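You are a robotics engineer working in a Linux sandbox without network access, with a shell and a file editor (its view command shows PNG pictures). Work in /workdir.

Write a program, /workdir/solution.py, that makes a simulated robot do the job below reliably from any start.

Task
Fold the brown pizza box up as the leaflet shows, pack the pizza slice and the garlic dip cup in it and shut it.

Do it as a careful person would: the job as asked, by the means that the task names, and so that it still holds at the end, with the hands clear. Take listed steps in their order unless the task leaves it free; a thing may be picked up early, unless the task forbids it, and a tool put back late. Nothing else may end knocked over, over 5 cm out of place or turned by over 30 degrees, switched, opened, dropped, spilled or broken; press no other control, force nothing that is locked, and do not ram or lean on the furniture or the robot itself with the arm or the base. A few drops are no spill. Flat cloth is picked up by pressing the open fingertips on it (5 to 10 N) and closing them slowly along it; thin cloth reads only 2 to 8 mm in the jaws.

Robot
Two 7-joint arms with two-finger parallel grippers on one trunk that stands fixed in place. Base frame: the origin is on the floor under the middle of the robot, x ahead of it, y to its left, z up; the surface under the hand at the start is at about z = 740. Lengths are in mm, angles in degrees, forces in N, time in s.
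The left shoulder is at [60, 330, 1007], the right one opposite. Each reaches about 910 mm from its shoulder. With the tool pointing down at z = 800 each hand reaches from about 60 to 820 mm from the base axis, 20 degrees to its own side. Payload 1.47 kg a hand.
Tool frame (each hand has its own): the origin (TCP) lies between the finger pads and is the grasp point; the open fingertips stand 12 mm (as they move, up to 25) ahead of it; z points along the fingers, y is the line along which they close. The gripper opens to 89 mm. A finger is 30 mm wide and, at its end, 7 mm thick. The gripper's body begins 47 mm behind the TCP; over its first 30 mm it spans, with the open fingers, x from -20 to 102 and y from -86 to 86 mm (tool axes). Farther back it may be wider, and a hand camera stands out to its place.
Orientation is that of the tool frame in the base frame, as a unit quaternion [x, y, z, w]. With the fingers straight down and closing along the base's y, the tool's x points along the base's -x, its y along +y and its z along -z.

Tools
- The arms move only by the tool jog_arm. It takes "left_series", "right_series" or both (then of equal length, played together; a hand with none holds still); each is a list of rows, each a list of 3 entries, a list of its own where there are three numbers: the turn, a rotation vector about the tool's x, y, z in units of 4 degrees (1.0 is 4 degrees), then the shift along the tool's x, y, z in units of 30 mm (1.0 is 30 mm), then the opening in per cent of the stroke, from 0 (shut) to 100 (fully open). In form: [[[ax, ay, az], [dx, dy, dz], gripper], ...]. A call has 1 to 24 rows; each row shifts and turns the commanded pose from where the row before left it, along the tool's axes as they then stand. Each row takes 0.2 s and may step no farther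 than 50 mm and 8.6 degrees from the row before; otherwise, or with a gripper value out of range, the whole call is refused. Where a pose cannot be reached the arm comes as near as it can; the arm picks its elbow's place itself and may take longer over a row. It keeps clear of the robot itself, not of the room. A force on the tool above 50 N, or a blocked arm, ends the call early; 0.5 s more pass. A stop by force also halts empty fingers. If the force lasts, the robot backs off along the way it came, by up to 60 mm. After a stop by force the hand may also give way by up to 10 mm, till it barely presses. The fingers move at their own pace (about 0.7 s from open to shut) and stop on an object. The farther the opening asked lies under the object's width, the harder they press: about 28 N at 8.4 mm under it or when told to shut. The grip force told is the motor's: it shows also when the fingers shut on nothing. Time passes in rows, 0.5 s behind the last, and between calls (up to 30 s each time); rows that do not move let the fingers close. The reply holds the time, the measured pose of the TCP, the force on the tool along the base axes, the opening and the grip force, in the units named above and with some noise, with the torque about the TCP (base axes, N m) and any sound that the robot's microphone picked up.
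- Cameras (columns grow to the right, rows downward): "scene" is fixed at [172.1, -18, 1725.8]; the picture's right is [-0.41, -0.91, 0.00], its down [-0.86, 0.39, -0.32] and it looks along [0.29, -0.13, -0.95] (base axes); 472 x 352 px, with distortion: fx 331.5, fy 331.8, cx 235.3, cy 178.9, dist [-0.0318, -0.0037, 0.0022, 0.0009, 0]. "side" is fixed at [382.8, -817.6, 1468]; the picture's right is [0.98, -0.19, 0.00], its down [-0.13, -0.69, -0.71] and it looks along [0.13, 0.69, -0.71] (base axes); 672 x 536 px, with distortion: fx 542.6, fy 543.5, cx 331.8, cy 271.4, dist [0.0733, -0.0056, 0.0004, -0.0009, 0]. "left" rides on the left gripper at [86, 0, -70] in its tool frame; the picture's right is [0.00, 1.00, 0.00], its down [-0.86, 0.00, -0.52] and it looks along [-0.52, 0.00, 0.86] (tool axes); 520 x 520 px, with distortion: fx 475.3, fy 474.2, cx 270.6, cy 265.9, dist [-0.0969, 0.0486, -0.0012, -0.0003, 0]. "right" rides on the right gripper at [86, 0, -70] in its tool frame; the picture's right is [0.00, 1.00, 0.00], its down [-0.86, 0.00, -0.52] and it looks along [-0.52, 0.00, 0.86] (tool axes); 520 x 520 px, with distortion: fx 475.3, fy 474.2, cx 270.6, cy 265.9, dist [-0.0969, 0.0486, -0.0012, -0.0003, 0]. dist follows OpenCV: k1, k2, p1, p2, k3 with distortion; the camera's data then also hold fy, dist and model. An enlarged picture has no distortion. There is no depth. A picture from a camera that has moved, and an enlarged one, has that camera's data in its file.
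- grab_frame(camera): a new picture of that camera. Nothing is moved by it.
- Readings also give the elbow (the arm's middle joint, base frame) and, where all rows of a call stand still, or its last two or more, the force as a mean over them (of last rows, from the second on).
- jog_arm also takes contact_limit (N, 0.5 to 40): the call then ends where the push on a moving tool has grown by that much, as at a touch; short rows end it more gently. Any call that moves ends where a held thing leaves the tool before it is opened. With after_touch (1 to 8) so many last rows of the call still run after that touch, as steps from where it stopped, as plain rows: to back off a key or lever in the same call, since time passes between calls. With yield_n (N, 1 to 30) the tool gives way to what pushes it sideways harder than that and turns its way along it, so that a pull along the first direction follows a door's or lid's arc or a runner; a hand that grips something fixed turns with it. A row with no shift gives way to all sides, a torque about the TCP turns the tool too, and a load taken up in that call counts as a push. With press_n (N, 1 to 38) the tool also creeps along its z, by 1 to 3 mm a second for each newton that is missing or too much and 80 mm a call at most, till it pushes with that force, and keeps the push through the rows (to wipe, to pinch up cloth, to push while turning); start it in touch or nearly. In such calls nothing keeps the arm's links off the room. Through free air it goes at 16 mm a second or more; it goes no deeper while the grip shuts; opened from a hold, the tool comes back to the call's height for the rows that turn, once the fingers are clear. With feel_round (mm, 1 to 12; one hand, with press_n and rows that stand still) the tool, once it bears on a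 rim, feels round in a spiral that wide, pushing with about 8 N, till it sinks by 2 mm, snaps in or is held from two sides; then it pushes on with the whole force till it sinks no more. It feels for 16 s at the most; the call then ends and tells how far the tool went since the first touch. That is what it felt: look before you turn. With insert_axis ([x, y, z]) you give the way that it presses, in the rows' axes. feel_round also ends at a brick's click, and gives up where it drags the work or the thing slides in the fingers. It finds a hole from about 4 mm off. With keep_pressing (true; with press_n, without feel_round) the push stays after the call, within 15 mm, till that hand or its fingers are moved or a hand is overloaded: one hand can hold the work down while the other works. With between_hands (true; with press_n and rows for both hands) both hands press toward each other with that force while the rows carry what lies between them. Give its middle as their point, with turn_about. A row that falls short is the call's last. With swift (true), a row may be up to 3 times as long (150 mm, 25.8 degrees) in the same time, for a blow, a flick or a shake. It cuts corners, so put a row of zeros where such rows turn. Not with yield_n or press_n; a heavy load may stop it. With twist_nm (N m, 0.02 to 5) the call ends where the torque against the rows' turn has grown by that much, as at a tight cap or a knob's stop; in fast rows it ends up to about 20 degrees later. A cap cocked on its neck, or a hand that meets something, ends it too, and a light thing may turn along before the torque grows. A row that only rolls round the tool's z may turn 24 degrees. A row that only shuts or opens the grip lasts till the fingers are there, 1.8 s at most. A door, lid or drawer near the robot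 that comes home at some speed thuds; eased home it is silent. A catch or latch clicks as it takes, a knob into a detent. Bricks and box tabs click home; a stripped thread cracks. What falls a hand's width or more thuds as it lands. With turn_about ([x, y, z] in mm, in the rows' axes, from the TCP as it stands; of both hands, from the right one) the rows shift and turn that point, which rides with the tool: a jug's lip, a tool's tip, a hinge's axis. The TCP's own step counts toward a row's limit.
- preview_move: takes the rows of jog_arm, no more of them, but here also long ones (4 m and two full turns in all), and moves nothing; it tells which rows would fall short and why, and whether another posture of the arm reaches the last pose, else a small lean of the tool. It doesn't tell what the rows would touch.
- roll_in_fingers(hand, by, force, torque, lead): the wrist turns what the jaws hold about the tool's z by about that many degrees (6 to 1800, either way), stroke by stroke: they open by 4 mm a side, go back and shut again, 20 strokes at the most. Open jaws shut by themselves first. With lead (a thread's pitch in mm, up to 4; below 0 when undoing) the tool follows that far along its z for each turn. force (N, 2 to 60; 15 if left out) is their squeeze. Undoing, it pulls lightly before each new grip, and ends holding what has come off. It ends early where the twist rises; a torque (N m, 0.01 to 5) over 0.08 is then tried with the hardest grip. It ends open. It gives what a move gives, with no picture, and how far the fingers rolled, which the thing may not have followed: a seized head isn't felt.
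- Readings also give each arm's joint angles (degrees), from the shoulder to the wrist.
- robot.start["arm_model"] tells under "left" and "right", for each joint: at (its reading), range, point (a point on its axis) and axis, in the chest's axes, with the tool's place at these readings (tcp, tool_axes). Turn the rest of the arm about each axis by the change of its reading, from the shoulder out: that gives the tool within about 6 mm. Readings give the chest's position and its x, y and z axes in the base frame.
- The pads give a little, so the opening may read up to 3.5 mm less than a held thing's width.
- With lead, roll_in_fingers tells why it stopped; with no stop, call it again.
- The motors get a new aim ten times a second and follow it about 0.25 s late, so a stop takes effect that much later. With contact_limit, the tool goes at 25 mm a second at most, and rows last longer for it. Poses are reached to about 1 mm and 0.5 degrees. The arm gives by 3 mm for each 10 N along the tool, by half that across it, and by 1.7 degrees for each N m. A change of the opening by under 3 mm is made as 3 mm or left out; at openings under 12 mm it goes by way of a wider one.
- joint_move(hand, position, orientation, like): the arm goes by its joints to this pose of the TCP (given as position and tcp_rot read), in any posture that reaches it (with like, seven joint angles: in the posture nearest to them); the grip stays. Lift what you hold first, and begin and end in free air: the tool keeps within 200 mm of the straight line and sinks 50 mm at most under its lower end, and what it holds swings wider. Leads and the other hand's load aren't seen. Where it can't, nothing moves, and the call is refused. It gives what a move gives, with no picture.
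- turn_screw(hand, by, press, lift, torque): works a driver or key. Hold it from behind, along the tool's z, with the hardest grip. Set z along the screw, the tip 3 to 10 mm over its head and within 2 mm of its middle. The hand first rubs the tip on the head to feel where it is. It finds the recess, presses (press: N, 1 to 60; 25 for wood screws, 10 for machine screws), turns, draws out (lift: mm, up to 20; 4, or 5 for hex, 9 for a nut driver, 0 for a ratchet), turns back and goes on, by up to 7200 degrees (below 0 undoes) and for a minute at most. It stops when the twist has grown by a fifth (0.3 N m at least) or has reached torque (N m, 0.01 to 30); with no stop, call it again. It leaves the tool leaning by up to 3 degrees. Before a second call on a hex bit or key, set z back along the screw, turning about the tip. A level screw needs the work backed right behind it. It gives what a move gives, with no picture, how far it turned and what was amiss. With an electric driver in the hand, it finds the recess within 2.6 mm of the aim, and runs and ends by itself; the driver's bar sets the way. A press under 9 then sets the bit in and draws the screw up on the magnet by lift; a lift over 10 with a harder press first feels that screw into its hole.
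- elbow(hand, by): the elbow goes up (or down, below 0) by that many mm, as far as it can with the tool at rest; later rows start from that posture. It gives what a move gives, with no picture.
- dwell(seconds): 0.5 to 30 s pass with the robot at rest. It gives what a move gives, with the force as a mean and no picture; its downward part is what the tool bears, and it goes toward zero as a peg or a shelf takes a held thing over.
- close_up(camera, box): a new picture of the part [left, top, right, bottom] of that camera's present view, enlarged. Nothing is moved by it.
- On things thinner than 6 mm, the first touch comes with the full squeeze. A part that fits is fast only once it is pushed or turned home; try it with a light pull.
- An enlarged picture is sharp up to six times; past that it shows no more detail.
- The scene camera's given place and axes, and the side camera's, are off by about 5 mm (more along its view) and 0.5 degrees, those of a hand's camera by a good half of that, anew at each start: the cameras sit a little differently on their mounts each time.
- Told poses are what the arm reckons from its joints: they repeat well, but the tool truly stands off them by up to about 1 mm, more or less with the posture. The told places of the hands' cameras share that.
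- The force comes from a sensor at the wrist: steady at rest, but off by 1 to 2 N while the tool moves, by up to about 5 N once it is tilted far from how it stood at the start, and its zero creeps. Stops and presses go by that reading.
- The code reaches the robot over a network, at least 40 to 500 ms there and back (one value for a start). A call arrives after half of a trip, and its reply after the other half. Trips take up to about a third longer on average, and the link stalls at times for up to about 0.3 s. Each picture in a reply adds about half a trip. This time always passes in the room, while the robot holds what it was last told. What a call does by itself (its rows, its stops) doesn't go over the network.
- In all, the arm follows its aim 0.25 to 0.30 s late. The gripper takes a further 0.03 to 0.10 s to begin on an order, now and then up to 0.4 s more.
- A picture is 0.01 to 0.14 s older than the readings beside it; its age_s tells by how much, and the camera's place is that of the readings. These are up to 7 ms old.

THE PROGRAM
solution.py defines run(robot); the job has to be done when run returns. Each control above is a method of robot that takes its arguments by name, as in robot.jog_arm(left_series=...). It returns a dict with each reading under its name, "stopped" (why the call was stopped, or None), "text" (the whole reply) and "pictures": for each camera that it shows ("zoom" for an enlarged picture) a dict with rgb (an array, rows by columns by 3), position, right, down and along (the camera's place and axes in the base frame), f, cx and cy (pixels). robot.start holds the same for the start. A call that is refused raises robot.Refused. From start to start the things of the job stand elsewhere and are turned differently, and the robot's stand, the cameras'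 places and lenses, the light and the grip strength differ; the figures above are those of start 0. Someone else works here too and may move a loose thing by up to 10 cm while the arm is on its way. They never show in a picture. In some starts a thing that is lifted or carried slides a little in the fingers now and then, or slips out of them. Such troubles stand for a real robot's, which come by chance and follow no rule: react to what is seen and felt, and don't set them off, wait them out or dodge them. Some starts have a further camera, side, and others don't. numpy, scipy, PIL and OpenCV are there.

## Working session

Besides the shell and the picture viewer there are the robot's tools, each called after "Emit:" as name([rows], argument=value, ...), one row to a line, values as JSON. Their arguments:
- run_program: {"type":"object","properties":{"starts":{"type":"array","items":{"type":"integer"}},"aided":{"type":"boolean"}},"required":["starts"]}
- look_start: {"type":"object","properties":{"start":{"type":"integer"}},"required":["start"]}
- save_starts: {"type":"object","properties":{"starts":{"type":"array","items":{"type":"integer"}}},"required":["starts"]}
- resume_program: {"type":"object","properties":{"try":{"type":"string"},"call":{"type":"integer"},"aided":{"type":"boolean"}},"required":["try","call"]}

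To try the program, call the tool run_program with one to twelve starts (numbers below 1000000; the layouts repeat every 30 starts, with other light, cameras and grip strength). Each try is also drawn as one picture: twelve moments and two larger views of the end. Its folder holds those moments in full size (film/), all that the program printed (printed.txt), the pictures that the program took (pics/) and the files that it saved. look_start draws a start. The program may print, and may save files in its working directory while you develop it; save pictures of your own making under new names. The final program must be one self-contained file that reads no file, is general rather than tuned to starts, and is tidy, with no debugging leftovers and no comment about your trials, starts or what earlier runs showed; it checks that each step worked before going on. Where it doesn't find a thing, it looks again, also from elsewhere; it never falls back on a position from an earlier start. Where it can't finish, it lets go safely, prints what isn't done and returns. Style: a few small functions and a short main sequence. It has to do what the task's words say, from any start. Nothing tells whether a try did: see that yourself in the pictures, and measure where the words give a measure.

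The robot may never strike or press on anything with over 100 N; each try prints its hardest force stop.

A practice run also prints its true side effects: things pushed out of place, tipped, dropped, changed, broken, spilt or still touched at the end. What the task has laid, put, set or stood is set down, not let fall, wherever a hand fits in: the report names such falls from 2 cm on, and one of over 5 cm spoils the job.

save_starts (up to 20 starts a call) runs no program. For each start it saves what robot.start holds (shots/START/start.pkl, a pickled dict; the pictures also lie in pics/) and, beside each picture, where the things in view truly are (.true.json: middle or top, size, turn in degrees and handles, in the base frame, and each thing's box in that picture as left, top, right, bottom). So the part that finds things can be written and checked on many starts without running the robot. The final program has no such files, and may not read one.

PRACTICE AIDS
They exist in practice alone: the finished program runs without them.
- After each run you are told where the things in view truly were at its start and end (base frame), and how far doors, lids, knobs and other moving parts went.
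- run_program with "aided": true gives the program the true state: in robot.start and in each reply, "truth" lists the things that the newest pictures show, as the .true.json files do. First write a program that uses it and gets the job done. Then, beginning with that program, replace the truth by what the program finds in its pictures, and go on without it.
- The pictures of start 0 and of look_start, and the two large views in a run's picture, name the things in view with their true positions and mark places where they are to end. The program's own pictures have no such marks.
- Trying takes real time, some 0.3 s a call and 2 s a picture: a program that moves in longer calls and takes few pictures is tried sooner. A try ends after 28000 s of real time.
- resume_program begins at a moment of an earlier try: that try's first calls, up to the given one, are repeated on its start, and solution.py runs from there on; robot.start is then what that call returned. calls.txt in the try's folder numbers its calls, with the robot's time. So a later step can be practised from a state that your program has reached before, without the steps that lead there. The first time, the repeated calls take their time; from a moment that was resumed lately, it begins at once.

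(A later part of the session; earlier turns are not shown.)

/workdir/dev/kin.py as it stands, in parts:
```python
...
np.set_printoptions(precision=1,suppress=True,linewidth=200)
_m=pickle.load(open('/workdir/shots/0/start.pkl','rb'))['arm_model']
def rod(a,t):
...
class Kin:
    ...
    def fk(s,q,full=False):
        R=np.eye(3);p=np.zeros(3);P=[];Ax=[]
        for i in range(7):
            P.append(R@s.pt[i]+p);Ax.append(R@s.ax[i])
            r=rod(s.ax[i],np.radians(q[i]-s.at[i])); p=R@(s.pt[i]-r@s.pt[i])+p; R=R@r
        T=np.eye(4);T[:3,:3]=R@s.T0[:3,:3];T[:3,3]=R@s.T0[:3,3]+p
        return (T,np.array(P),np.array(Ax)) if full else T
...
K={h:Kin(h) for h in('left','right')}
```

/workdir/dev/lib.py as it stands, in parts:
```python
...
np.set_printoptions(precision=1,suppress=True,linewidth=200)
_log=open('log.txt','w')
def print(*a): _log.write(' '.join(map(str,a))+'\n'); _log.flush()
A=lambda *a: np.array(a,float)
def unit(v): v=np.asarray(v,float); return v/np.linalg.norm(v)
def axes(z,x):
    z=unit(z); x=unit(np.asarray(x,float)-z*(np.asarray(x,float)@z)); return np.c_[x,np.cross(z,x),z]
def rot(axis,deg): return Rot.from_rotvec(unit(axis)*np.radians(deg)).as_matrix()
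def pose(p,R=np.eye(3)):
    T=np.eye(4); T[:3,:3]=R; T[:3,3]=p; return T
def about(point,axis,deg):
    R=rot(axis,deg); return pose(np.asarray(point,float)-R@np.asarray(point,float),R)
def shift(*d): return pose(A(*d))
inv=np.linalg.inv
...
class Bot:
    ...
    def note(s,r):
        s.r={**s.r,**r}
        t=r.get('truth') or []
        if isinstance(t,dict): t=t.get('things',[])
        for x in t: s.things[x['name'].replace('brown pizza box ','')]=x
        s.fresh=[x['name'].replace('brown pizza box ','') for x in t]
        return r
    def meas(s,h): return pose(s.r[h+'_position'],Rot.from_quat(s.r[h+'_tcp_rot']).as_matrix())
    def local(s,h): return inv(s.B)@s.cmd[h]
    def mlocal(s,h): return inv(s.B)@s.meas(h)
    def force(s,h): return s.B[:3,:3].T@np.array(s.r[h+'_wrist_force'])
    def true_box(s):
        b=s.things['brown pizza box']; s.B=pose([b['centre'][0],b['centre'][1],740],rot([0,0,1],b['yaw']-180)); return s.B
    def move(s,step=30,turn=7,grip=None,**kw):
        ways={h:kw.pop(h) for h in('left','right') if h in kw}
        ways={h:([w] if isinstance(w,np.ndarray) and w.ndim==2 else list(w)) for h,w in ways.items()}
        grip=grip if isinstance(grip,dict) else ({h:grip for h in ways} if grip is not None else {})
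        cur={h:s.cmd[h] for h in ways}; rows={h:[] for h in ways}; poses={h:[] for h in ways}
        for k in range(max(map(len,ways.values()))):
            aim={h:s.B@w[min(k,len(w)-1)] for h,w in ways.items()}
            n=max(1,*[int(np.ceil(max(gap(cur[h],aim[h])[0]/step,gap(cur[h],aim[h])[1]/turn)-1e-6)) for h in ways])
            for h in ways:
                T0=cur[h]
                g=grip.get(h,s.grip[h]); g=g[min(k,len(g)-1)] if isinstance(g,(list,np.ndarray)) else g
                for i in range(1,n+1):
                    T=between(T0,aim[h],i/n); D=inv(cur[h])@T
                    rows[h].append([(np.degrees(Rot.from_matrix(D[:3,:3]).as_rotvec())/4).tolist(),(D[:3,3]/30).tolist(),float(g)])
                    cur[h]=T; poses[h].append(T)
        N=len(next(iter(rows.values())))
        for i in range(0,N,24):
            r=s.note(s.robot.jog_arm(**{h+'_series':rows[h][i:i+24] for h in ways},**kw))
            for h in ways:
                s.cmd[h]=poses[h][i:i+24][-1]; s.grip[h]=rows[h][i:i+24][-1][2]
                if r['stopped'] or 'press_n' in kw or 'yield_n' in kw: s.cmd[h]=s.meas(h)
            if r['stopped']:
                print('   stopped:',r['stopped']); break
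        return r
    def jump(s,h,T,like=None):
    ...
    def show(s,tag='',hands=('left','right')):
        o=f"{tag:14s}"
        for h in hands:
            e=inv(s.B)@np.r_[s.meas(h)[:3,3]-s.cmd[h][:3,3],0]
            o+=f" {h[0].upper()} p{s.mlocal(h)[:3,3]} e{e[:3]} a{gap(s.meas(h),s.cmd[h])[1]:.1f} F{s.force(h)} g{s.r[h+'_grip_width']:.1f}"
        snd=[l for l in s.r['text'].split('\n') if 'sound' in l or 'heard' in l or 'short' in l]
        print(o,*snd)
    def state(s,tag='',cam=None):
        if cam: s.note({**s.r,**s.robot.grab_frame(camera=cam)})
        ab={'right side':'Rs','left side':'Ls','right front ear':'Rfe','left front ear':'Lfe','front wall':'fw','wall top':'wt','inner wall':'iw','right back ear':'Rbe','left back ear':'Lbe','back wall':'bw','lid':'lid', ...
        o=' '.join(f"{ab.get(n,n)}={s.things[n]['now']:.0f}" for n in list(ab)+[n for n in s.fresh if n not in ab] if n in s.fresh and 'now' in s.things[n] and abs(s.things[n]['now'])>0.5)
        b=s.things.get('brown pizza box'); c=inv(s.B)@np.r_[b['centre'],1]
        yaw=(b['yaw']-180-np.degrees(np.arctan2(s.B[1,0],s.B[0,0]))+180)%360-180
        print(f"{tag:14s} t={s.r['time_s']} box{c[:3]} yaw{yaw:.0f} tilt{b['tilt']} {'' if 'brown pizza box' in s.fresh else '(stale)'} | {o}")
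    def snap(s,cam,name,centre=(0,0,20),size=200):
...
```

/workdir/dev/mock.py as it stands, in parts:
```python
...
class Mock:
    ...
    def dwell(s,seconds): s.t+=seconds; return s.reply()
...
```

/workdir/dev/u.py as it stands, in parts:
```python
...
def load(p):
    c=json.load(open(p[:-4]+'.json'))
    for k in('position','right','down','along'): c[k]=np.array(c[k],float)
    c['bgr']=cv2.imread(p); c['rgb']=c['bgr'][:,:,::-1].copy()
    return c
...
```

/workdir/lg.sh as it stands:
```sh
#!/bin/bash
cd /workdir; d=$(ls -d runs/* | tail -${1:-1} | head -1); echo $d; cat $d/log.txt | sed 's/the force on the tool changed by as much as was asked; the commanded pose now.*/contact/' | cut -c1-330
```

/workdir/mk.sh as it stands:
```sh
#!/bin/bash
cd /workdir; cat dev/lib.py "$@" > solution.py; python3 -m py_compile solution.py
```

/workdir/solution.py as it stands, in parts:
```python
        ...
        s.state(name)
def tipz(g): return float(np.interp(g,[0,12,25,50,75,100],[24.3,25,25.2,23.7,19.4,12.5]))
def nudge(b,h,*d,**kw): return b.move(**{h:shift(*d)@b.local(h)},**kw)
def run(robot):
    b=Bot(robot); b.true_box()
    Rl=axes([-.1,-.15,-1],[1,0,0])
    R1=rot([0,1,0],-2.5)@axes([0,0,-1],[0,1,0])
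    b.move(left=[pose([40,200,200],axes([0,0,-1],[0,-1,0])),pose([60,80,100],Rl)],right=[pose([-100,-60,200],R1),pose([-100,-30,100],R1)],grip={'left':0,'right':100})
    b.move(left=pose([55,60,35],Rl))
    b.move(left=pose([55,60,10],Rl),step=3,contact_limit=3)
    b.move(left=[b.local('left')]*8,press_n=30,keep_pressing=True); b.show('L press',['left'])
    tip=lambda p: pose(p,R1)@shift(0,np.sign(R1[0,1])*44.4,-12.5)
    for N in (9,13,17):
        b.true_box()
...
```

```bash
cd /workdir; python3 - <<'E'
s=open('/workdir/dev/lib.py').read()
s=s.replace("            if r['stopped']:\n                print(","            if not r['stopped'] and not kw:\n                for h in ways: _dat.write(repr([h,r[h+'_joint angles'],s.cmd[h].round(5).tolist(),s.meas(h).round(5).tolist(),r[h+'_wrist_force'],r[h+'_torque']])+'\\n'); _dat.flush()\n            if r['stopped']:\n                if 'changed by as much' not in r['stopped']: print(")
s=s.replace("_log=open","_dat=open('dat.txt','w')\n_log=open")
s=s.replace("print('   stopped:',r['stopped']); break","print('   stopped:',r['stopped'])\n                break")
s+='''
def tipz(g): return float(np.interp(g,[0,12,25,50,75,100],[24.3,25,25.2,23.7,19.4,12.5]))
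def nudge(b,h,*d,**kw): return b.move(**{h:shift(*d)@b.local(h)},**kw)
def hold(b,h,N=28):
    b.move(**{h:shift(0,0,-20)@b.local(h)},step=3,contact_limit=3)
    sh=inv(b.B)@A(60,330 if h=='left' else -330,0,1); d=sh[:3]-b.local(h)[:3,3]; d[2]=0; d=unit(d)
    for k in range(4):
        F=b.force(h); e=N-F[2]
        if abs(e)<3 and np.hypot(*F[:2])<2.5: break
        e=min(e,14)
        nudge(b,h,*(A(F[0],F[1],0)*.3+e*(A(0,0,-.5)+d*.25)),step=3); b.show('hold',[h])
'''
open('/workdir/dev/lib.py','w').write(s)
E
cat > dev/e3.py <<'E'
def run(robot):
    b=Bot(robot); b.true_box()
    Rl=axes([0,-.4,-1],[0,-1,0])@rot([0,0,1],-90)
    R1=rot([1,0,0],0)@rot([0,1,0],-2.5)@axes([0,0,-1],[0,1,0])
    Rl=axes([-.15,-.35,-1],[1,0,0])
    b.move(left=[pose([40,200,200],axes([0,0,-1],[0,-1,0])),pose([30,80,100],Rl)],right=[pose([-100,-60,200],R1),pose([-100,-60,100],R1)],grip={'left':0,'right':100})
    b.move(left=pose([20,80,38],Rl))
    hold(b,'left'); b.state()
    Y=-60
    tip=lambda p: pose(p,R1)@shift(0,np.sign(R1[0,1])*44.4,-12.5)
    tipof=lambda T: (T@shift(0,-np.sign(R1[0,1])*44.4,12.5))[:3,3]
    b.true_box()
    b.move(right=[tip([-140,Y,40]),tip([-140,Y,6])])
    b.move(right=tip([-140,Y,-4]),step=2,contact_limit=2)
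    z0=tipof(b.mlocal('right'))[2]
    nudge(b,'right',9,0,0.2,step=3)
    for k in range(8):
        f=-b.force('right')[0]
        if f>7.3: break
        nudge(b,'right',min(5,(8-f)/1.5),0,0,step=2)
    b.show('preload'); b.state()
    for k in range(7):
        p=tipof(b.mlocal('right')); th=np.arcsin(np.clip((p[2]-z0)/48.5,0,1)); F=b.force('right'); th2=th+np.radians(8)
        nudge(b,'right',48.5*(np.cos(th)-np.cos(th2))+(8+F[0])*.5,0,48.5*(np.sin(th2)-np.sin(th)),step=2); b.show(f'th{np.degrees(th):.0f}',['right']); b.state()
        if th>np.radians(33): break
    nudge(b,'right',-22,0,-10,step=4); b.state('released')
    if b.things['right side']['now']<8: return
    b.true_box()
    a0=b.things['right side']['now']
    b.move(right=tip([-140,Y,2]))
    zoff=48.5*np.sin(np.radians(a0))-2
    for a in range(int(a0),91,12):
        b.move(right=tip([-86.5-48.5*np.cos(np.radians(a))+3,Y,min(33,48.5*np.sin(np.radians(a))-zoff+2)]),step=4); b.show(f'a{a}',['right']); b.state()
    for x in (-86,-76,-68,-60):
        b.move(right=tip([x,Y,36]),step=5); b.show(f'x{x}',['right']); b.state()
        if x==-68:
            b.move(right=tip([-115,Y,36]),step=8); b.state('  released')
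            b.move(right=tip([x,Y,36]),step=5); b.show(f'x{x}',['right']); b.state()
            b.note(robot.dwell(seconds=10)); b.show('10 s',['right']); b.state()
        b.move(right=tip([-115,Y,36]),step=8); b.state('  released')
    b.note(robot.dwell(seconds=10)); b.state('10 s')
    b.snap('side','2rel')
E
./mk.sh dev/e3.py; python3 dev/mock.py 1
```

```text
start 1 calls 26 time 38
```

Emit:
run_program(starts=[1], aided=true)

```text
start 1: the program ran to its end; ended at 44 s after 26 calls; force stops 0; side effects: lunch box is still touched; picture: runs/013_start1/film.png
truly, at the start (base frame, mm): brown pizza box middle [450.0, -114.0, 741.0], turned 177.0 degrees; pizza slice middle [629.0, 47.0, 750.0], turned 40.0 degrees; brown pizza box inside top [449.0, -116.0, 743.0], turned 177.0 degrees; garlic dip cup middle [530.0, 166.0, 752.0], turned -55.0 degrees; brown pizza box back wall middle [443.0, -229.0, 741.0], turned to -0.0 degrees (shut 90.0, open 0.0); brown pizza box inner wall middle [459.0, 56.0, 741.0], turned to 0.0 degrees (shut 90.0, open 0.0); brown pizza box right side middle [339.0, -108.0, 741.0], turned to 0.0 degrees (shut 90.0, open 0.0); brown pizza box right back ear middle [333.0, -223.0, 741.0], turned to 0.0 degrees (shut 90.0, open 0.0); brown pizza box wall top middle [457.0, 29.0, 741.0], turned to -0.0 degrees (shut 90.0, open 0.0); brown pizza box left side middle [560.0, -120.0, 741.0], turned to 0.0 degrees (shut 90.0, open 0.0); brown pizza box left back ear middle [554.0, -235.0, 741.0], turned to 0.0 degrees (shut 90.0, open 0.0); brown pizza box front wall middle [456.0, 2.0, 741.0], turned to -0.0 degrees (shut 90.0, open 0.0); brown pizza box right front ear middle [345.0, 9.0, 741.0],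 turned to -0.0 degrees (shut 90.0, open 0.0); brown pizza box lid middle [437.0, -340.0, 741.0], turned to 0.0 degrees (shut 90.0, open 0.0); brown pizza box right lid wing middle [337.0, -338.0, 741.0], turned to 0.0 degrees (shut 90.0, open 0.0); brown pizza box left front ear middle [566.0, -2.0, 741.0], turned to -0.0 degrees (shut 90.0, open 0.0)
truly, at the end (base frame, mm): brown pizza box middle [480.0, -110.0, 741.0], turned -178.0 degrees; pizza slice middle [629.0, 47.0, 750.0], turned 39.0 degrees; brown pizza box inside top [480.0, -111.0, 743.0], turned -178.0 degrees; garlic dip cup middle [530.0, 166.0, 752.0], turned -55.0 degrees; brown pizza box front wall middle [476.0, 6.0, 742.0], turned to 0.0 degrees (shut 90.0, open 0.0); brown pizza box wall top middle [475.0, 33.0, 742.0], turned to -0.0 degrees (shut 90.0, open 0.0); brown pizza box right back ear middle [374.0, -229.0, 742.0], turned to 0.0 degrees (shut 90.0, open 0.0); brown pizza box right side middle [370.0, -114.0, 742.0], turned to 1.2 degrees (shut 90.0, open 0.0); brown pizza box inner wall middle [474.0, 60.0, 742.0], turned to -0.0 degrees (shut 90.0, open 0.0); brown pizza box back wall middle [484.0, -225.0, 741.0], turned to 0.0 degrees (shut 90.0, open 0.0); brown pizza box right front ear middle [365.0, 4.0, 742.0], turned to 0.0 degrees (shut 90.0, open 0.0); brown pizza box left front ear middle [586.0, 12.0, 742.0], turned to 0.0 degrees (shut 90.0, open 0.0); brown pizza box left side middle [591.0, -105.0, 742.0], turned to 0.0 degrees (shut 90.0, open 0.0); brown pizza box right lid wing middle [388.0, -343.0, 742.0], turned to 0.0 degrees (shut 90.0, open 0.0); brown pizza box lid middle [489.0, -336.0, 741.0], turned to -0.0 degrees (shut 90.0, open 0.0); brown pizza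 box left back ear middle [595.0, -221.0, 742.0], turned to 0.0 degrees (shut 90.0, open 0.0)
truly, parts that move: brown pizza box back wall turns from 90 (shut) to 0 (open) degrees: -0 at the start, -0 to -0 on the way, 0 at the end; brown pizza box inner wall turns from 90 (shut) to 0 (open) degrees: 0 at the start, 0 to 0 on the way, -0 at the end; brown pizza box right side turns from 90 (shut) to 0 (open) degrees: 0 at the start, 0 to 1.2 on the way, 1.2 at the end; brown pizza box right back ear turns from 90 (shut) to 0 (open) degrees: 0 at the start, 0 to 0 on the way, 0 at the end; brown pizza box wall top turns from 90 (shut) to 0 (open) degrees: -0 at the start, -0 to -0 on the way, -0 at the end; brown pizza box left side turns from 90 (shut) to 0 (open) degrees: 0 at the start, 0 to 0 on the way, 0 at the end; brown pizza box left back ear turns from 90 (shut) to 0 (open) degrees: 0 at the start, 0 to 0 on the way, 0 at the end; brown pizza box front wall turns from 90 (shut) to 0 (open) degrees: -0 at the start, -0 to -0 on the way, 0 at the end
```

```bash
cd /workdir; ./lg.sh
```

```text
runs/013_start1
hold           L p[20.1 79.6 27.5] e[ 2.5 -1.8  5.9] a0.5 F[ 2.2 -1.6  8. ] g0.0
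hold           L p[19.9 79.7 27. ] e[ 4.4 -3.3 12.4] a1.1 F[-1.  -0.2 18.9] g0.0
hold           L p[19.6 80.  26.6] e[ 6.2 -4.3 16.5] a1.5 F[-0.9 -0.9 24.3] g0.0
hold           L p[19.5 80.1 26.5] e[ 7.1 -4.5 18.3] a1.8 F[-0.9 -0.7 27.3] g0.0
               t=15.6 box[0. 0. 1.] yaw0 tilt0  | 
preload        L p[19.8 80.2 27.5] e[ 7.4 -4.4 19.3] a1.9 F[1.2 1.3 3.2] g0.0 R p[-57.8 -60.5  14.3] e[ 0.1 -0.8 -0.3] a0.3 F[-2.2 -1.6  0.6] g88.8
               t=30.7 box[28.7  6.5  1. ] yaw4 tilt0  | 
th0            R p[-53.9 -59.6  21. ] e[ 0.7  0.1 -0.3] a0.1 F[ 0.1  0.1 -0.2] g88.8
               t=32.3 box[29.7  6.6  1. ] yaw5 tilt0  | Rs=1
th8            R p[-48.7 -59.5  28. ] e[0.5 0.2 0. ] a0.1 F[0.2 0.1 0. ] g88.8
               t=34.1 box[29.7  6.6  1. ] yaw5 tilt0  | Rs=1
th16           R p[-42.7 -59.9  33.8] e[-0.  -0.2 -0.5] a0.1 F[-0.2 -0.  -0.4] g88.8
               t=35.9 box[29.7  5.6  1. ] yaw5 tilt0  | Rs=1
th23           R p[-34.8 -59.7  39.7] e[ 0.9  0.  -0.6] a0.1 F[-0.2 -0.1 -0.1] g88.8
               t=37.8 box[29.7  5.6  1. ] yaw5 tilt0  | Rs=1
th31           R p[-27.2 -60.1  45. ] e[ 0.7 -0.4 -0.8] a0.1 F[-0.1 -0.1 -0.5] g88.8
               t=39.6 box[29.7  5.6  1. ] yaw5 tilt0  | Rs=1
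th39           R p[-18.3 -59.6  50.4] e[ 1.   0.1 -0.4] a0.1 F[-0.1  0.1 -0.2] g88.8
               t=41.4 box[29.7  5.6  1. ] yaw5 tilt0  | Rs=1
released       t=43.6 box[29.7  5.6  1. ] yaw5 tilt0  | Rs=1
```

```bash
cd /workdir; python3 - <<'E'
s=open('/workdir/dev/lib.py').read()
s=s.replace("step=3); b.show('hold',[h])\n","step=3)\n    b.show('hold',[h])\n    b.move(**{h:[b.local(h)]*3},press_n=N,keep_pressing=True); b.show('keep',[h])\n")
open('/workdir/dev/lib.py','w').write(s)
s=open('/workdir/dev/e3.py').read()
s=s.replace("    b.show('preload'); b.state()\n","    b.show('preload'); b.state()\n    if f<5: return\n")
open('/workdir/dev/e3.py','w').write(s)
E
./mk.sh dev/e3.py; python3 dev/mock.py 1
```

```text
start 1 calls 20 time 28
```

Emit:
run_program(starts=[1], aided=true)

```text
start 1: the program ran to its end; ended at 36 s after 20 calls; force stops 0; side effects: lunch box is still touched; picture: runs/014_start1/film.png
truly, at the start (base frame, mm): brown pizza box middle [450.0, -114.0, 741.0], turned 177.0 degrees; pizza slice middle [629.0, 47.0, 750.0], turned 40.0 degrees; brown pizza box inside top [449.0, -116.0, 743.0], turned 177.0 degrees; garlic dip cup middle [530.0, 166.0, 752.0], turned -55.0 degrees; brown pizza box back wall middle [443.0, -229.0, 741.0], turned to -0.0 degrees (shut 90.0, open 0.0); brown pizza box inner wall middle [459.0, 56.0, 741.0], turned to 0.0 degrees (shut 90.0, open 0.0); brown pizza box right side middle [339.0, -108.0, 741.0], turned to 0.0 degrees (shut 90.0, open 0.0); brown pizza box right back ear middle [333.0, -223.0, 741.0], turned to 0.0 degrees (shut 90.0, open 0.0); brown pizza box wall top middle [457.0, 29.0, 741.0], turned to -0.0 degrees (shut 90.0, open 0.0); brown pizza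 box left side middle [560.0, -120.0, 741.0], turned to 0.0 degrees (shut 90.0, open 0.0); brown pizza box left back ear middle [554.0, -235.0, 741.0], turned to 0.0 degrees (shut 90.0, open 0.0); brown pizza box front wall middle [456.0, 2.0, 741.0], turned to -0.0 degrees (shut 90.0, open 0.0); brown pizza box right front ear middle [345.0, 9.0, 741.0], turned to -0.0 degrees (shut 90.0, open 0.0); brown pizza box lid middle [437.0, -340.0, 741.0], turned to 0.0 degrees (shut 90.0, open 0.0); brown pizza box right lid wing middle [337.0, -338.0, 741.0], turned to 0.0 degrees (shut 90.0, open 0.0); brown pizza box left front ear middle [566.0, -2.0, 741.0], turned to -0.0 degrees (shut 90.0, open 0.0)
truly, at the end (base frame, mm): brown pizza box middle [451.0, -115.0, 741.0], turned 178.0 degrees; pizza slice middle [629.0, 47.0, 750.0], turned 40.0 degrees; brown pizza box inside top [451.0, -116.0, 743.0], turned 178.0 degrees; garlic dip cup middle [530.0, 166.0, 752.0], turned -55.0 degrees; brown pizza box front wall middle [456.0, 1.0, 741.0], turned to 0.0 degrees (shut 90.0, open 0.0); brown pizza box wall top middle [457.0, 28.0, 742.0], turned to -0.0 degrees (shut 90.0, open 0.0); brown pizza box right back ear middle [336.0, -225.0, 742.0], turned to 0.0 degrees (shut 90.0, open 0.0); brown pizza box right side middle [341.0, -110.0, 741.0], turned to 0.0 degrees (shut 90.0, open 0.0); brown pizza box inner wall middle [458.0, 55.0, 742.0], turned to -0.0 degrees (shut 90.0, open 0.0); brown pizza box left front ear middle [567.0, -2.0, 742.0], turned to 0.0 degrees (shut 90.0, open 0.0); brown pizza box back wall middle [447.0, -230.0, 741.0], turned to 0.0 degrees (shut 90.0, open 0.0); brown pizza box left side middle [562.0, -119.0, 741.0], turned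 to 0.0 degrees (shut 90.0, open 0.0); brown pizza box right front ear middle [346.0, 7.0, 742.0], turned to 0.0 degrees (shut 90.0, open 0.0); brown pizza box right lid wing middle [342.0, -340.0, 742.0], turned to -0.0 degrees (shut 90.0, open 0.0); brown pizza box lid middle [442.0, -341.0, 742.0], turned to -0.0 degrees (shut 90.0, open 0.0); brown pizza box left back ear middle [557.0, -234.0, 742.0], turned to 0.0 degrees (shut 90.0, open 0.0)
truly, parts that move: brown pizza box back wall turns from 90 (shut) to 0 (open) degrees: -0 at the start, -0 to -0 on the way, 0 at the end; brown pizza box inner wall turns from 90 (shut) to 0 (open) degrees: 0 at the start, 0 to 0 on the way, -0 at the end; brown pizza box right side turns from 90 (shut) to 0 (open) degrees: 0 at the start, 0 to 5.5 on the way, 0 at the end; brown pizza box right back ear turns from 90 (shut) to 0 (open) degrees: 0 at the start, 0 to 0 on the way, 0 at the end; brown pizza box wall top turns from 90 (shut) to 0 (open) degrees: -0 at the start, -0 to -0 on the way, -0 at the end; brown pizza box left side turns from 90 (shut) to 0 (open) degrees: 0 at the start, 0 to 0 on the way, 0 at the end; brown pizza box left back ear turns from 90 (shut) to 0 (open) degrees: 0 at the start, 0 to 0 on the way, 0 at the end; brown pizza box front wall turns from 90 (shut) to 0 (open) degrees: -0 at the start, -0 to -0 on the way, 0 at the end
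```

```bash
cd /workdir; ./lg.sh
```

```text
runs/014_start1
hold           L p[19.2 80.2 26.7] e[ 7.2 -4.7 18.4] a1.8 F[-0.9 -0.9 27.6] g0.0
keep           L p[19.2 80.2 26.7] e[0. 0. 0.] a0.0 F[-1.8  0.9 30. ] g0.0
               t=16.9 box[0. 0. 1.] yaw0 tilt0  | 
preload        L p[19.4 80.1 26.7] e[ 0.2 -0.1  0. ] a0.2 F[-1.1  0.6 29.4] g0.0 R p[-89.7 -60.4  14.1] e[-3.5 -0.7 -0.7] a0.5 F[-7.4 -0.6  2.4] g88.8
               t=23.1 box[0. 0. 1.] yaw0 tilt0  | 
th0            R p[-87.8 -61.8  19. ] e[-2.4 -2.1 -2.5] a0.4 F[-6.  -1.6 -1.7] g88.8
               t=24.7 box[ 1.1 -0.9  1. ] yaw1 tilt0  | Rs=6
th5            R p[-82.5 -60.4  28.3] e[ 0.9 -0.7  0.1] a0.2 F[ 0.1  0.  -0.2] g88.8
               t=26.3 box[ 1.1 -0.9  1. ] yaw1 tilt0  | 
th16           R p[-76.2 -59.5  34.3] e[ 0.7  0.2 -0.3] a0.2 F[ 0.  -0.1 -0.3] g88.8
               t=28.1 box[ 1.1 -0.9  1. ] yaw1 tilt0  | 
th24           R p[-68.8 -59.5  39.9] e[ 1.   0.2 -0.7] a0.0 F[-0.1  0.2 -0.3] g88.8
               t=29.9 box[ 1.1 -0.9  1. ] yaw1 tilt0  | 
th31           R p[-60.9 -60.2  45.5] e[ 1.  -0.5 -0.6] a0.2 F[ 0.   0.  -0.1] g88.8
               t=31.7 box[ 1.1 -0.9  1. ] yaw1 tilt0  | 
th39           R p[-52.1 -59.8  50.2] e[ 1.1 -0.1 -0.8] a0.1 F[-0.2 -0.  -0.1] g88.8
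               t=33.5 box[ 1.1 -0.9  1. ] yaw1 tilt0  | 
released       t=35.8 box[ 1.1 -0.9  1. ] yaw1 tilt0  | 
```

```bash
cd /workdir; cat > dev/e4.py <<'E'
def run(robot):
    b=Bot(robot)
    for h,pts in (('right',[(330,-330),(560,-450),(330,-40)]),('left',[(330,150),(420,250),(650,200)])):
      for k,p in enumerate(pts):
        s=1 if h=='right' else -1
        R=axes([(0,0,-1),(.4,0,-1),(0,.4*s,-1)][k],[0,s,0] if k<2 else [1,s,0])
        if k==0: b.move(**{h:pose([*p,900],axes([0,0,-1],[-1,s,0]))},grip=0)
        b.move(**{h:[pose([*p,850],R),pose([*p,780],R)]})
        nudge(b,h,0,0,-25,step=3,contact_limit=3); T=b.local(h)
        for d in ((0,0,-4),(0,0,-9),(3,0,-9),(-4,0,-9),(0,4,-9),(0,-4,-9),(0,0,-9),(0,0,-4),(0,0,30)):
            b.move(**{h:shift(*d)@T},step=4)
      nudge(b,h,0,0,150); nudge(b,h,0,-150*s,0)
E
./mk.sh dev/e4.py; python3 dev/mock.py 3
```

```text
start 3 calls 72 time 94
```

Emit:
run_program(starts=[3], aided=true)

```text
start 3: the program ran to its end; ended at 97 s after 72 calls; force stops 0; side effects: none; picture: runs/015_start3/film.png
truly, at the start (base frame, mm): brown pizza box middle [522.0, -240.0, 741.0], turned -168.0 degrees; pizza slice middle [549.0, 148.0, 750.0], turned -11.0 degrees; brown pizza box inside top [522.0, -242.0, 743.0], turned -168.0 degrees; garlic dip cup middle [389.0, 4.0, 752.0], turned -54.0 degrees; brown pizza box right side middle [413.0, -263.0, 741.0], turned to 0.0 degrees (shut 90.0, open 0.0); brown pizza box right front ear middle [389.0, -148.0, 741.0], turned to -0.0 degrees (shut 90.0, open 0.0); brown pizza box right back ear middle [438.0, -376.0, 741.0], turned to 0.0 degrees (shut 90.0, open 0.0); brown pizza box front wall middle [497.0, -127.0, 741.0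], turned to -0.0 degrees (shut 90.0, open 0.0); brown pizza box back wall middle [546.0, -353.0, 741.0], turned to -0.0 degrees (shut 90.0, open 0.0); brown pizza box wall top middle [491.0, -100.0, 741.0], turned to -0.0 degrees (shut 90.0, open 0.0); brown pizza box inner wall middle [486.0, -74.0, 741.0], turned to 0.0 degrees (shut 90.0, open 0.0); brown pizza box right lid wing middle [472.0, -485.0, 741.0], turned to 0.0 degrees (shut 90.0, open 0.0); brown pizza box left side middle [630.0, -217.0, 741.0], turned to 0.0 degrees (shut 90.0, open 0.0); brown pizza box left front ear middle [605.0, -102.0, 741.0], turned to -0.0 degrees (shut 90.0, open 0.0); brown pizza box lid middle [569.0, -461.0, 741.0], turned to 0.0 degrees (shut 90.0, open 0.0); brown pizza box left back ear middle [654.0, -329.0, 741.0], turned to 0.0 degrees (shut 90.0, open 0.0)
truly, at the end (base frame, mm): brown pizza box middle [523.0, -239.0, 742.0], turned -168.0 degrees; pizza slice middle [549.0, 148.0, 750.0], turned -11.0 degrees; brown pizza box inside top [523.0, -241.0, 743.0], turned -168.0 degrees; garlic dip cup middle [389.0, 4.0, 752.0], turned -54.0 degrees; brown pizza box right front ear middle [390.0, -147.0, 742.0], turned to 0.0 degrees (shut 90.0, open 0.0); brown pizza box right side middle [415.0, -262.0, 742.0], turned to 0.0 degrees (shut 90.0, open 0.0); brown pizza box front wall middle [499.0, -126.0, 742.0], turned to 0.0 degrees (shut 90.0, open 0.0); brown pizza box wall top middle [493.0, -99.0, 742.0], turned to -0.0 degrees (shut 90.0, open 0.0); brown pizza box inner wall middle [487.0, -73.0, 742.0], turned to -0.0 degrees (shut 90.0, open 0.0); brown pizza box right back ear middle [439.0, -375.0, 742.0], turned to 0.0 degrees (shut 90.0, open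 0.0); brown pizza box back wall middle [547.0, -352.0, 742.0], turned to -0.0 degrees (shut 90.0, open 0.0); brown pizza box left front ear middle [606.0, -101.0, 742.0], turned to 0.0 degrees (shut 90.0, open 0.0); brown pizza box left side middle [631.0, -216.0, 742.0], turned to 0.0 degrees (shut 90.0, open 0.0); brown pizza box right lid wing middle [473.0, -484.0, 742.0], turned to 0.1 degrees (shut 90.0, open 0.0); brown pizza box left back ear middle [655.0, -328.0, 742.0], turned to 0.0 degrees (shut 90.0, open 0.0); brown pizza box lid middle [571.0, -460.0, 741.0], turned to 0.0 degrees (shut 90.0, open 0.0)
truly, parts that move: brown pizza box right side turns from 90 (shut) to 0 (open) degrees: 0 at the start, 0 to 0 on the way, 0 at the end; brown pizza box right front ear turns from 90 (shut) to 0 (open) degrees: -0 at the start, -0 to -0 on the way, 0 at the end; brown pizza box right back ear turns from 90 (shut) to 0 (open) degrees: 0 at the start, 0 to 0 on the way, 0 at the end; brown pizza box front wall turns from 90 (shut) to 0 (open) degrees: -0 at the start, -0 to -0 on the way, 0 at the end; brown pizza box back wall turns from 90 (shut) to 0 (open) degrees: -0 at the start, -0 to -0 on the way, -0 at the end; brown pizza box wall top turns from 90 (shut) to 0 (open) degrees: -0 at the start, -0 to -0 on the way, -0 at the end; brown pizza box inner wall turns from 90 (shut) to 0 (open) degrees: 0 at the start, 0 to 0 on the way, -0 at the end; brown pizza box right lid wing turns from 90 (shut) to 0 (open) degrees: 0 at the start, 0 to 0.1 on the way, 0.1 at the end
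```

```bash
cd /workdir; cat > dev/fitc.py <<'E'
import sys,glob;sys.path.insert(0,'/workdir/dev')
from kin import *
from scipy.optimize import nnls
rows=[];ys=[];info=[]
for f in glob.glob('/workdir/runs/*/dat.txt'):
    for l in open(f):
        h,q,C,M,F,Tq=eval(l); C=np.array(C);M=np.array(M);F=np.array(F)
        if np.linalg.norm(F)<3: continue
        T,P,Ax=K[h].fk(q,True); J=np.vstack([np.cross(Ax,T[:3,3]-P).T/1000,Ax.T]); tau=J.T@np.r_[F,Tq]
        e=np.r_[M[:3,3]-C[:3,3],300*Rot.from_matrix(M[:3,:3]@C[:3,:3].T).as_rotvec()]
        rows.append(np.vstack([J[:3]*1000,J[3:]*300])*tau); ys.append(e); info.append((h,F,e))
A=np.vstack(rows);y=np.hstack(ys); c,_=nnls(A,y); print('compliance mrad/Nm',c*1000,'rms',np.sqrt(((A@c-y)**2).reshape(-1,6).mean(0)),np.sqrt((y**2).reshape(-1,6).mean(0)),len(rows))
for r,i in list(zip(rows,info))[::5]: print(i[0],i[1],i[2][:3],(r@c)[:3])
E
python3 dev/fitc.py
```

```text
compliance mrad/Nm [ 0.4  2.   1.6  0.   0.6  4.4 20.2] rms [1.5 1.3 3.9 1.4 1.7 0.7] [2.7 2.3 8.5 1.6 3.  0.6] 62
left [ 0.2 -0.5  9.2] [ 2.1 -1.6  5.8] [ 2.5 -1.9  6.1]
right [-7.4 -0.2  2.4] [-3.5 -0.5 -0.7] [-2.1 -0.2 -0.8]
right [-6.4 -1.3 29.5] [4.  0.  8.9] [2.  1.9 1.8]
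right [-2.5 -1.2  7. ] [0.3 0.5 3.3] [ 1.2 -1.2  2.6]
right [-3.7  4.3 15.2] [1.9 5.2 7.7] [4.5 2.4 6.4]
right [-11.6  -6.   32.4] [-2.5 -0.1  8.5] [-2.   3.7  2.6]
right [-1.8 -2.6 12.8] [0.2 0.  3.9] [0.5 0.6 1.2]
left [-9.8 -3.9 23.1] [ 0.2 -4.   8.9] [ 1.5 -2.7  3.6]
left [-7.9  1.6 27.4] [-0.2  0.   8.7] [ 2.3 -0.7  4.3]
left [-7.8  1.5 27.3] [-0.1  0.   8.7] [ 2.3 -0.8  4.3]
left [ 3.8 -1.4 10.4] [ 6.2 -0.2  8.9] [ 4.7 -1.2  8.8]
left [ 2.1 -1.7  8. ] [ 2.4 -1.9  5.9] [ 3.2 -1.6  6.1]
right [-3.1 -1.7  0.8] [-0.5 -0.2 -0.6] [-1.1 -0.5 -0.7]
```

```bash
cd /workdir; python3 - <<'E'
s=open('dev/fitc.py').read()
s=s.replace("rows.append(np.vstack([J[:3]*1000,J[3:]*300])*tau);","z=T[:3,2]; Tq=np.array(Tq); Tw=Tq+np.cross(z*.15,F); ex=np.array([np.r_[z*(z@F),0,0,0],np.r_[F-z*(z@F),0,0,0],np.r_[0,0,0,300*Tq],np.r_[np.cross(Tw,z*150),300*Tw]]).T/1000\n        rows.append(np.c_[np.vstack([J[:3]*1000,J[3:]*300])*tau,ex]);")
s=s.replace("[::5]","[::9]")
open('dev/fitc.py','w').write(s)
E
python3 dev/fitc.py
```

```text
compliance mrad/Nm [     0.3      0.9      1.6      1.       0.       1.8      3.2 243033.5 126596.9  19030.3    169.9] rms [0.7 0.8 0.6 0.7 0.6 0.4] [2.7 2.3 8.5 1.6 3.  0.6] 62
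left [ 0.2 -0.5  9.2] [ 2.1 -1.6  5.8] [ 2.5 -1.6  6. ]
right [-18.8  -1.1  38.6] [-2.6  0.1  8.9] [-3.   0.4  9.6]
right [ 4.3 -0.5 11. ] [5.2 0.6 7.8] [ 4.9 -0.3  7.5]
right [ -6.7 -12.4  30.6] [ 0.4 -3.8  8.6] [ 1.4 -3.2  9. ]
left [-7.  14.3 30.7] [0.8 2.7 9. ] [1.2 2.5 9.5]
left [-7.8  1.5 27.3] [-0.1  0.   8.7] [ 0.5 -0.3  9.3]
left [ 1.2 -1.   5.5] [ 2.4 -0.1  4. ] [ 2.1 -0.9  4.2]
```

```bash
cd /workdir; python3 - <<'E'
import pickle
m=pickle.load(open('shots/0/start.pkl','rb'))['arm_model']
s=open('/workdir/dev/lib.py').read()
s+='MODEL='+repr({h:{k:m[h][k] for k in('at','point','axis','tcp')} for h in m})+'''
def compliance(b,h,point):
    """3x3 give (mm/N, box frame) of a point (box frame) on the hand"""
    m=MODEL[h]; q=b.r[h+'_joint angles']; T=np.eye(4); cols=[]; p=(b.B@np.r_[point,1])[:3]
    for i in range(7):
        o=A(*m['point'][i])+A(0,0,1007); a=unit(m['axis'][i])
        cols.append(np.cross(T[:3,:3]@a,p-(T@np.r_[o,1])[:3])); T=T@about(o,a,q[i]-m['at'][i])
    J=np.array(cols).T; M=b.meas(h); z=M[:3,2]; r=p-M[:3,3]
    C=J@np.diag([.3,.9,1.6,1,0,1.8,3.2])@J.T*1e-6+.127*np.eye(3)+.116*np.outer(z,z)+19e-6*((r@r)*np.eye(3)-np.outer(r,r))
    return b.B[:3,:3].T@C@b.B[:3,:3]
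'''
open('/workdir/dev/lib.py','w').write(s)
s=open('/workdir/dev/e3.py').read()
a=s.index("    nudge(b,'right',9,0,0.2"); e=s.index("    nudge(b,'right',-22")
s=s[:a]+'''    nudge(b,'right',8,0,0.2,step=3)
    N=12
    def go(p,F):
        now=tipof(b.mlocal('right')); C=compliance(b,'right',now)
        nudge(b,'right',*(p-now-C@(F-b.force('right'))),step=2.5)
    for k in range(4):
        if -b.force('right')[0]>N-1.5: break
        p=tipof(b.mlocal('right')); go(p+A(.5,0,0),A(-N,0,0)); b.show('pre',['right'])
    b.state()
    for k in range(7):
        p=tipof(b.mlocal('right')); th=np.arcsin(np.clip((p[2]-z0)/48.5,0,1)); th2=th+np.radians(8); c,s=np.cos(th2),np.sin(th2); ft=min(5,np.degrees(th2)*.38)
        go(p+48.5*A(np.cos(th)-c,0,s-np.sin(th)),A(-N*c-ft*s,0,N*s-ft*c)); b.show(f'th{np.degrees(th):.0f}',['right']); b.state()
        if th>np.radians(28) or abs(b.force('right')[0])<2: break
'''+s[e:]
open('/workdir/dev/e3.py','w').write(s)
E
./mk.sh dev/e3.py; python3 dev/mock.py 1
```

```text
start 1 calls 18 time 27
```

Emit:
run_program(starts=[1], aided=true)

```text
start 1: the program ran to its end; ended at 32 s after 19 calls; force stops 0; side effects: lunch box is still touched; picture: runs/016_start1/film.png
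truly, at the start (base frame, mm): brown pizza box middle [450.0, -114.0, 741.0], turned 177.0 degrees; pizza slice middle [629.0, 47.0, 750.0], turned 40.0 degrees; brown pizza box inside top [449.0, -116.0, 743.0], turned 177.0 degrees; garlic dip cup middle [530.0, 166.0, 752.0], turned -55.0 degrees; brown pizza box back wall middle [443.0, -229.0, 741.0], turned to -0.0 degrees (shut 90.0, open 0.0); brown pizza box inner wall middle [459.0, 56.0, 741.0], turned to 0.0 degrees (shut 90.0, open 0.0); brown pizza box right side middle [339.0, -108.0, 741.0], turned to 0.0 degrees (shut 90.0, open 0.0); brown pizza box right back ear middle [333.0, -223.0, 741.0], turned to 0.0 degrees (shut 90.0, open 0.0); brown pizza box wall top middle [457.0, 29.0, 741.0], turned to -0.0 degrees (shut 90.0, open 0.0); brown pizza box left side middle [560.0, -120.0, 741.0], turned to 0.0 degrees (shut 90.0, open 0.0); brown pizza box left back ear middle [554.0, -235.0, 741.0], turned to 0.0 degrees (shut 90.0, open 0.0); brown pizza box front wall middle [456.0, 2.0, 741.0], turned to -0.0 degrees (shut 90.0, open 0.0); brown pizza box right front ear middle [345.0, 9.0, 741.0], turned to -0.0 degrees (shut 90.0, open 0.0); brown pizza box lid middle [437.0, -340.0, 741.0], turned to 0.0 degrees (shut 90.0, open 0.0); brown pizza box right lid wing middle [337.0, -338.0, 741.0], turned to 0.0 degrees (shut 90.0, open 0.0); brown pizza box left front ear middle [566.0, -2.0, 741.0], turned to -0.0 degrees (shut 90.0, open 0.0)
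truly, at the end (base frame, mm): brown pizza box middle [456.0, -115.0, 741.0], turned 180.0 degrees; pizza slice middle [629.0, 47.0, 750.0], turned 40.0 degrees; brown pizza box inside top [456.0, -116.0, 743.0], turned 180.0 degrees; garlic dip cup middle [530.0, 166.0, 752.0], turned -55.0 degrees; brown pizza box front wall middle [457.0, 1.0, 741.0], turned to 0.0 degrees (shut 90.0, open 0.0); brown pizza box right back ear middle [345.0, -229.0, 742.0], turned to 0.0 degrees (shut 90.0, open 0.0); brown pizza box right side middle [346.0, -114.0, 741.0], turned to 0.0 degrees (shut 90.0, open 0.0); brown pizza box wall top middle [457.0, 28.0, 742.0], turned to -0.0 degrees (shut 90.0, open 0.0); brown pizza box inner wall middle [457.0, 55.0, 742.0], turned to -0.0 degrees (shut 90.0, open 0.0); brown pizza box left front ear middle [568.0, 2.0, 742.0], turned to 0.0 degrees (shut 90.0, open 0.0); brown pizza box back wall middle [456.0, -231.0, 741.0], turned to 0.0 degrees (shut 90.0, open 0.0); brown pizza box left side middle [567.0, -115.0, 741.0], turned to 0.0 degrees (shut 90.0, open 0.0); brown pizza box right front ear middle [346.0, 3.0, 741.0], turned to 0.0 degrees (shut 90.0, open 0.0); brown pizza box right lid wing middle [354.0, -344.0, 742.0], turned to -0.0 degrees (shut 90.0, open 0.0); brown pizza box lid middle [455.0, -341.0, 742.0], turned to -0.0 degrees (shut 90.0, open 0.0); brown pizza box left back ear middle [566.0, -231.0, 742.0], turned to 0.0 degrees (shut 90.0, open 0.0)
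truly, parts that move: brown pizza box back wall turns from 90 (shut) to 0 (open) degrees: -0 at the start, -0 to -0 on the way, 0 at the end; brown pizza box inner wall turns from 90 (shut) to 0 (open) degrees: 0 at the start, 0 to 0 on the way, -0 at the end; brown pizza box right side turns from 90 (shut) to 0 (open) degrees: 0 at the start, 0 to 8.5 on the way, 0 at the end; brown pizza box right back ear turns from 90 (shut) to 0 (open) degrees: 0 at the start, 0 to 0 on the way, 0 at the end; brown pizza box wall top turns from 90 (shut) to 0 (open) degrees: -0 at the start, -0 to -0 on the way, -0 at the end; brown pizza box left side turns from 90 (shut) to 0 (open) degrees: 0 at the start, 0 to 0 on the way, 0 at the end; brown pizza box left back ear turns from 90 (shut) to 0 (open) degrees: 0 at the start, 0 to 0 on the way, 0 at the end; brown pizza box front wall turns from 90 (shut) to 0 (open) degrees: -0 at the start, -0 to -0 on the way, 0 at the end
```

```bash
cd /workdir; ./lg.sh
```

```text
runs/016_start1
hold           L p[19.3 80.  26.7] e[ 6.1 -4.2 18.1] a1.9 F[-2.1 -0.2 28.4] g0.0
keep           L p[19.3 80.  26.6] e[0. 0. 0.] a0.0 F[-1.4  0.6 30. ] g0.0
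               t=16.8 box[0. 0. 1.] yaw0 tilt0  | 
pre            R p[-88.4 -60.7  14.3] e[-4.6 -1.9 -1.5] a0.7 F[-8.4 -3.5  0. ] g89.3
pre            R p[-86.7 -61.7  14.1] e[-4.8 -1.7 -1.8] a0.9 F[-8.  -2.1 -0.1] g88.8
pre            R p[-85.  -62.5  13.9] e[-5.4 -2.  -2.2] a1.1 F[-9.1 -3.3  0.4] g89.3
pre            R p[-83.6 -63.4  13.8] e[-5.6 -1.7 -2.4] a1.1 F[-9.8 -2.9  0.6] g89.3
               t=26.0 box[4.  0.2 1. ] yaw2 tilt0  | 
th0            R p[-81.2 -65.   21.1] e[-5.  -2.6 -2.7] a0.8 F[-8.2 -3.2 -1.5] g89.3
               t=27.6 box[ 6.  -0.7  1. ] yaw2 tilt0  | Rs=8
th9            R p[-71.9 -62.5  30.9] e[0.8 0.9 0.3] a0.0 F[-0.   0.1  0. ] g88.8
               t=29.3 box[ 6.  -0.7  1. ] yaw3 tilt0  | 
released       t=31.4 box[ 6.  -0.7  1. ] yaw3 tilt0  | 
```

```bash
cd /workdir; cat > dev/e5.py <<'E'
def run(robot):
    b=Bot(robot); b.true_box()
    Rl=axes([-.1,-.45,-1],[1,0,0])
    R0=axes([0,0,-1],[0,1,0])
    b.move(left=[pose([40,200,200],axes([0,0,-1],[0,-1,0])),pose([30,40,100],Rl)],right=[pose([-100,-60,200],R0),pose([-100,-60,100],R0)],grip={'left':0,'right':100})
    b.move(left=pose([28,14,38],Rl))
    hold(b,'left',32); b.state()
    for lean,tilt,N,dz in ((0,2,7,0),(0,2,7,-2),(15,2,7,-1),(30,2,7,-1),(45,2,7,-1),(30,6,7,-1),(30,2,5,-1),(0,2,12,-1)):
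        b.true_box(); Y=0 if lean else -8
        R1=rot([0,1,0],-tilt)@rot([1,0,0],lean)@R0
        off=A(-15 if lean else 0,np.sign(R1[0,1])*-44.4,12.5)
        tip=lambda p: pose(p,R1)@shift(*-off)
        tipof=lambda T: (T@shift(*off))[:3,3]
        b.move(right=[tip([-141,Y,25]),tip([-141,Y,6])])
        b.move(right=tip([-141,Y,-6]),step=2,contact_limit=2)
        z0=tipof(b.mlocal('right'))[2]
        nudge(b,'right',7,0,dz,step=3)
        def go(p,F):
            now=tipof(b.mlocal('right')); C=compliance(b,'right',now)
            nudge(b,'right',*(p-now-C@(F-b.force('right'))),step=2.5)
        for k in range(4):
            if -b.force('right')[0]>N-1: break
            p=tipof(b.mlocal('right')); go(p+A(1,0,0),A(-N,0,1-dz))
        print('lean',lean,'tilt',tilt,'N',N,'z0',z0.round(1),'tip',tipof(b.mlocal('right')),b.force('right'))
        o=''
        for k in range(8):
            p=tipof(b.mlocal('right')); th=np.arcsin(np.clip((p[2]-z0)/48.5,0,1)); th2=th+np.radians(3.5); c,s=np.cos(th2),np.sin(th2); ft=min(5,np.degrees(th2)*.38)
            go(p+48.5*A(np.cos(th)-c,0,s-np.sin(th)),A(-N*c-ft*s,0,N*s-ft*c))
            a=b.things['right side']['now']; o+=f" h{tipof(b.mlocal('right'))[2]-z0:.1f}/{a:.1f}{b.force('right')}"
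            if a>12.5 or abs(b.force('right')[0])<2: break
        print('  ',o)
        nudge(b,'right',-14,0,0,step=4); b.state('released')
E
./mk.sh dev/e5.py; python3 dev/mock.py 1
```

```text
start 1 calls 81 time 97
```

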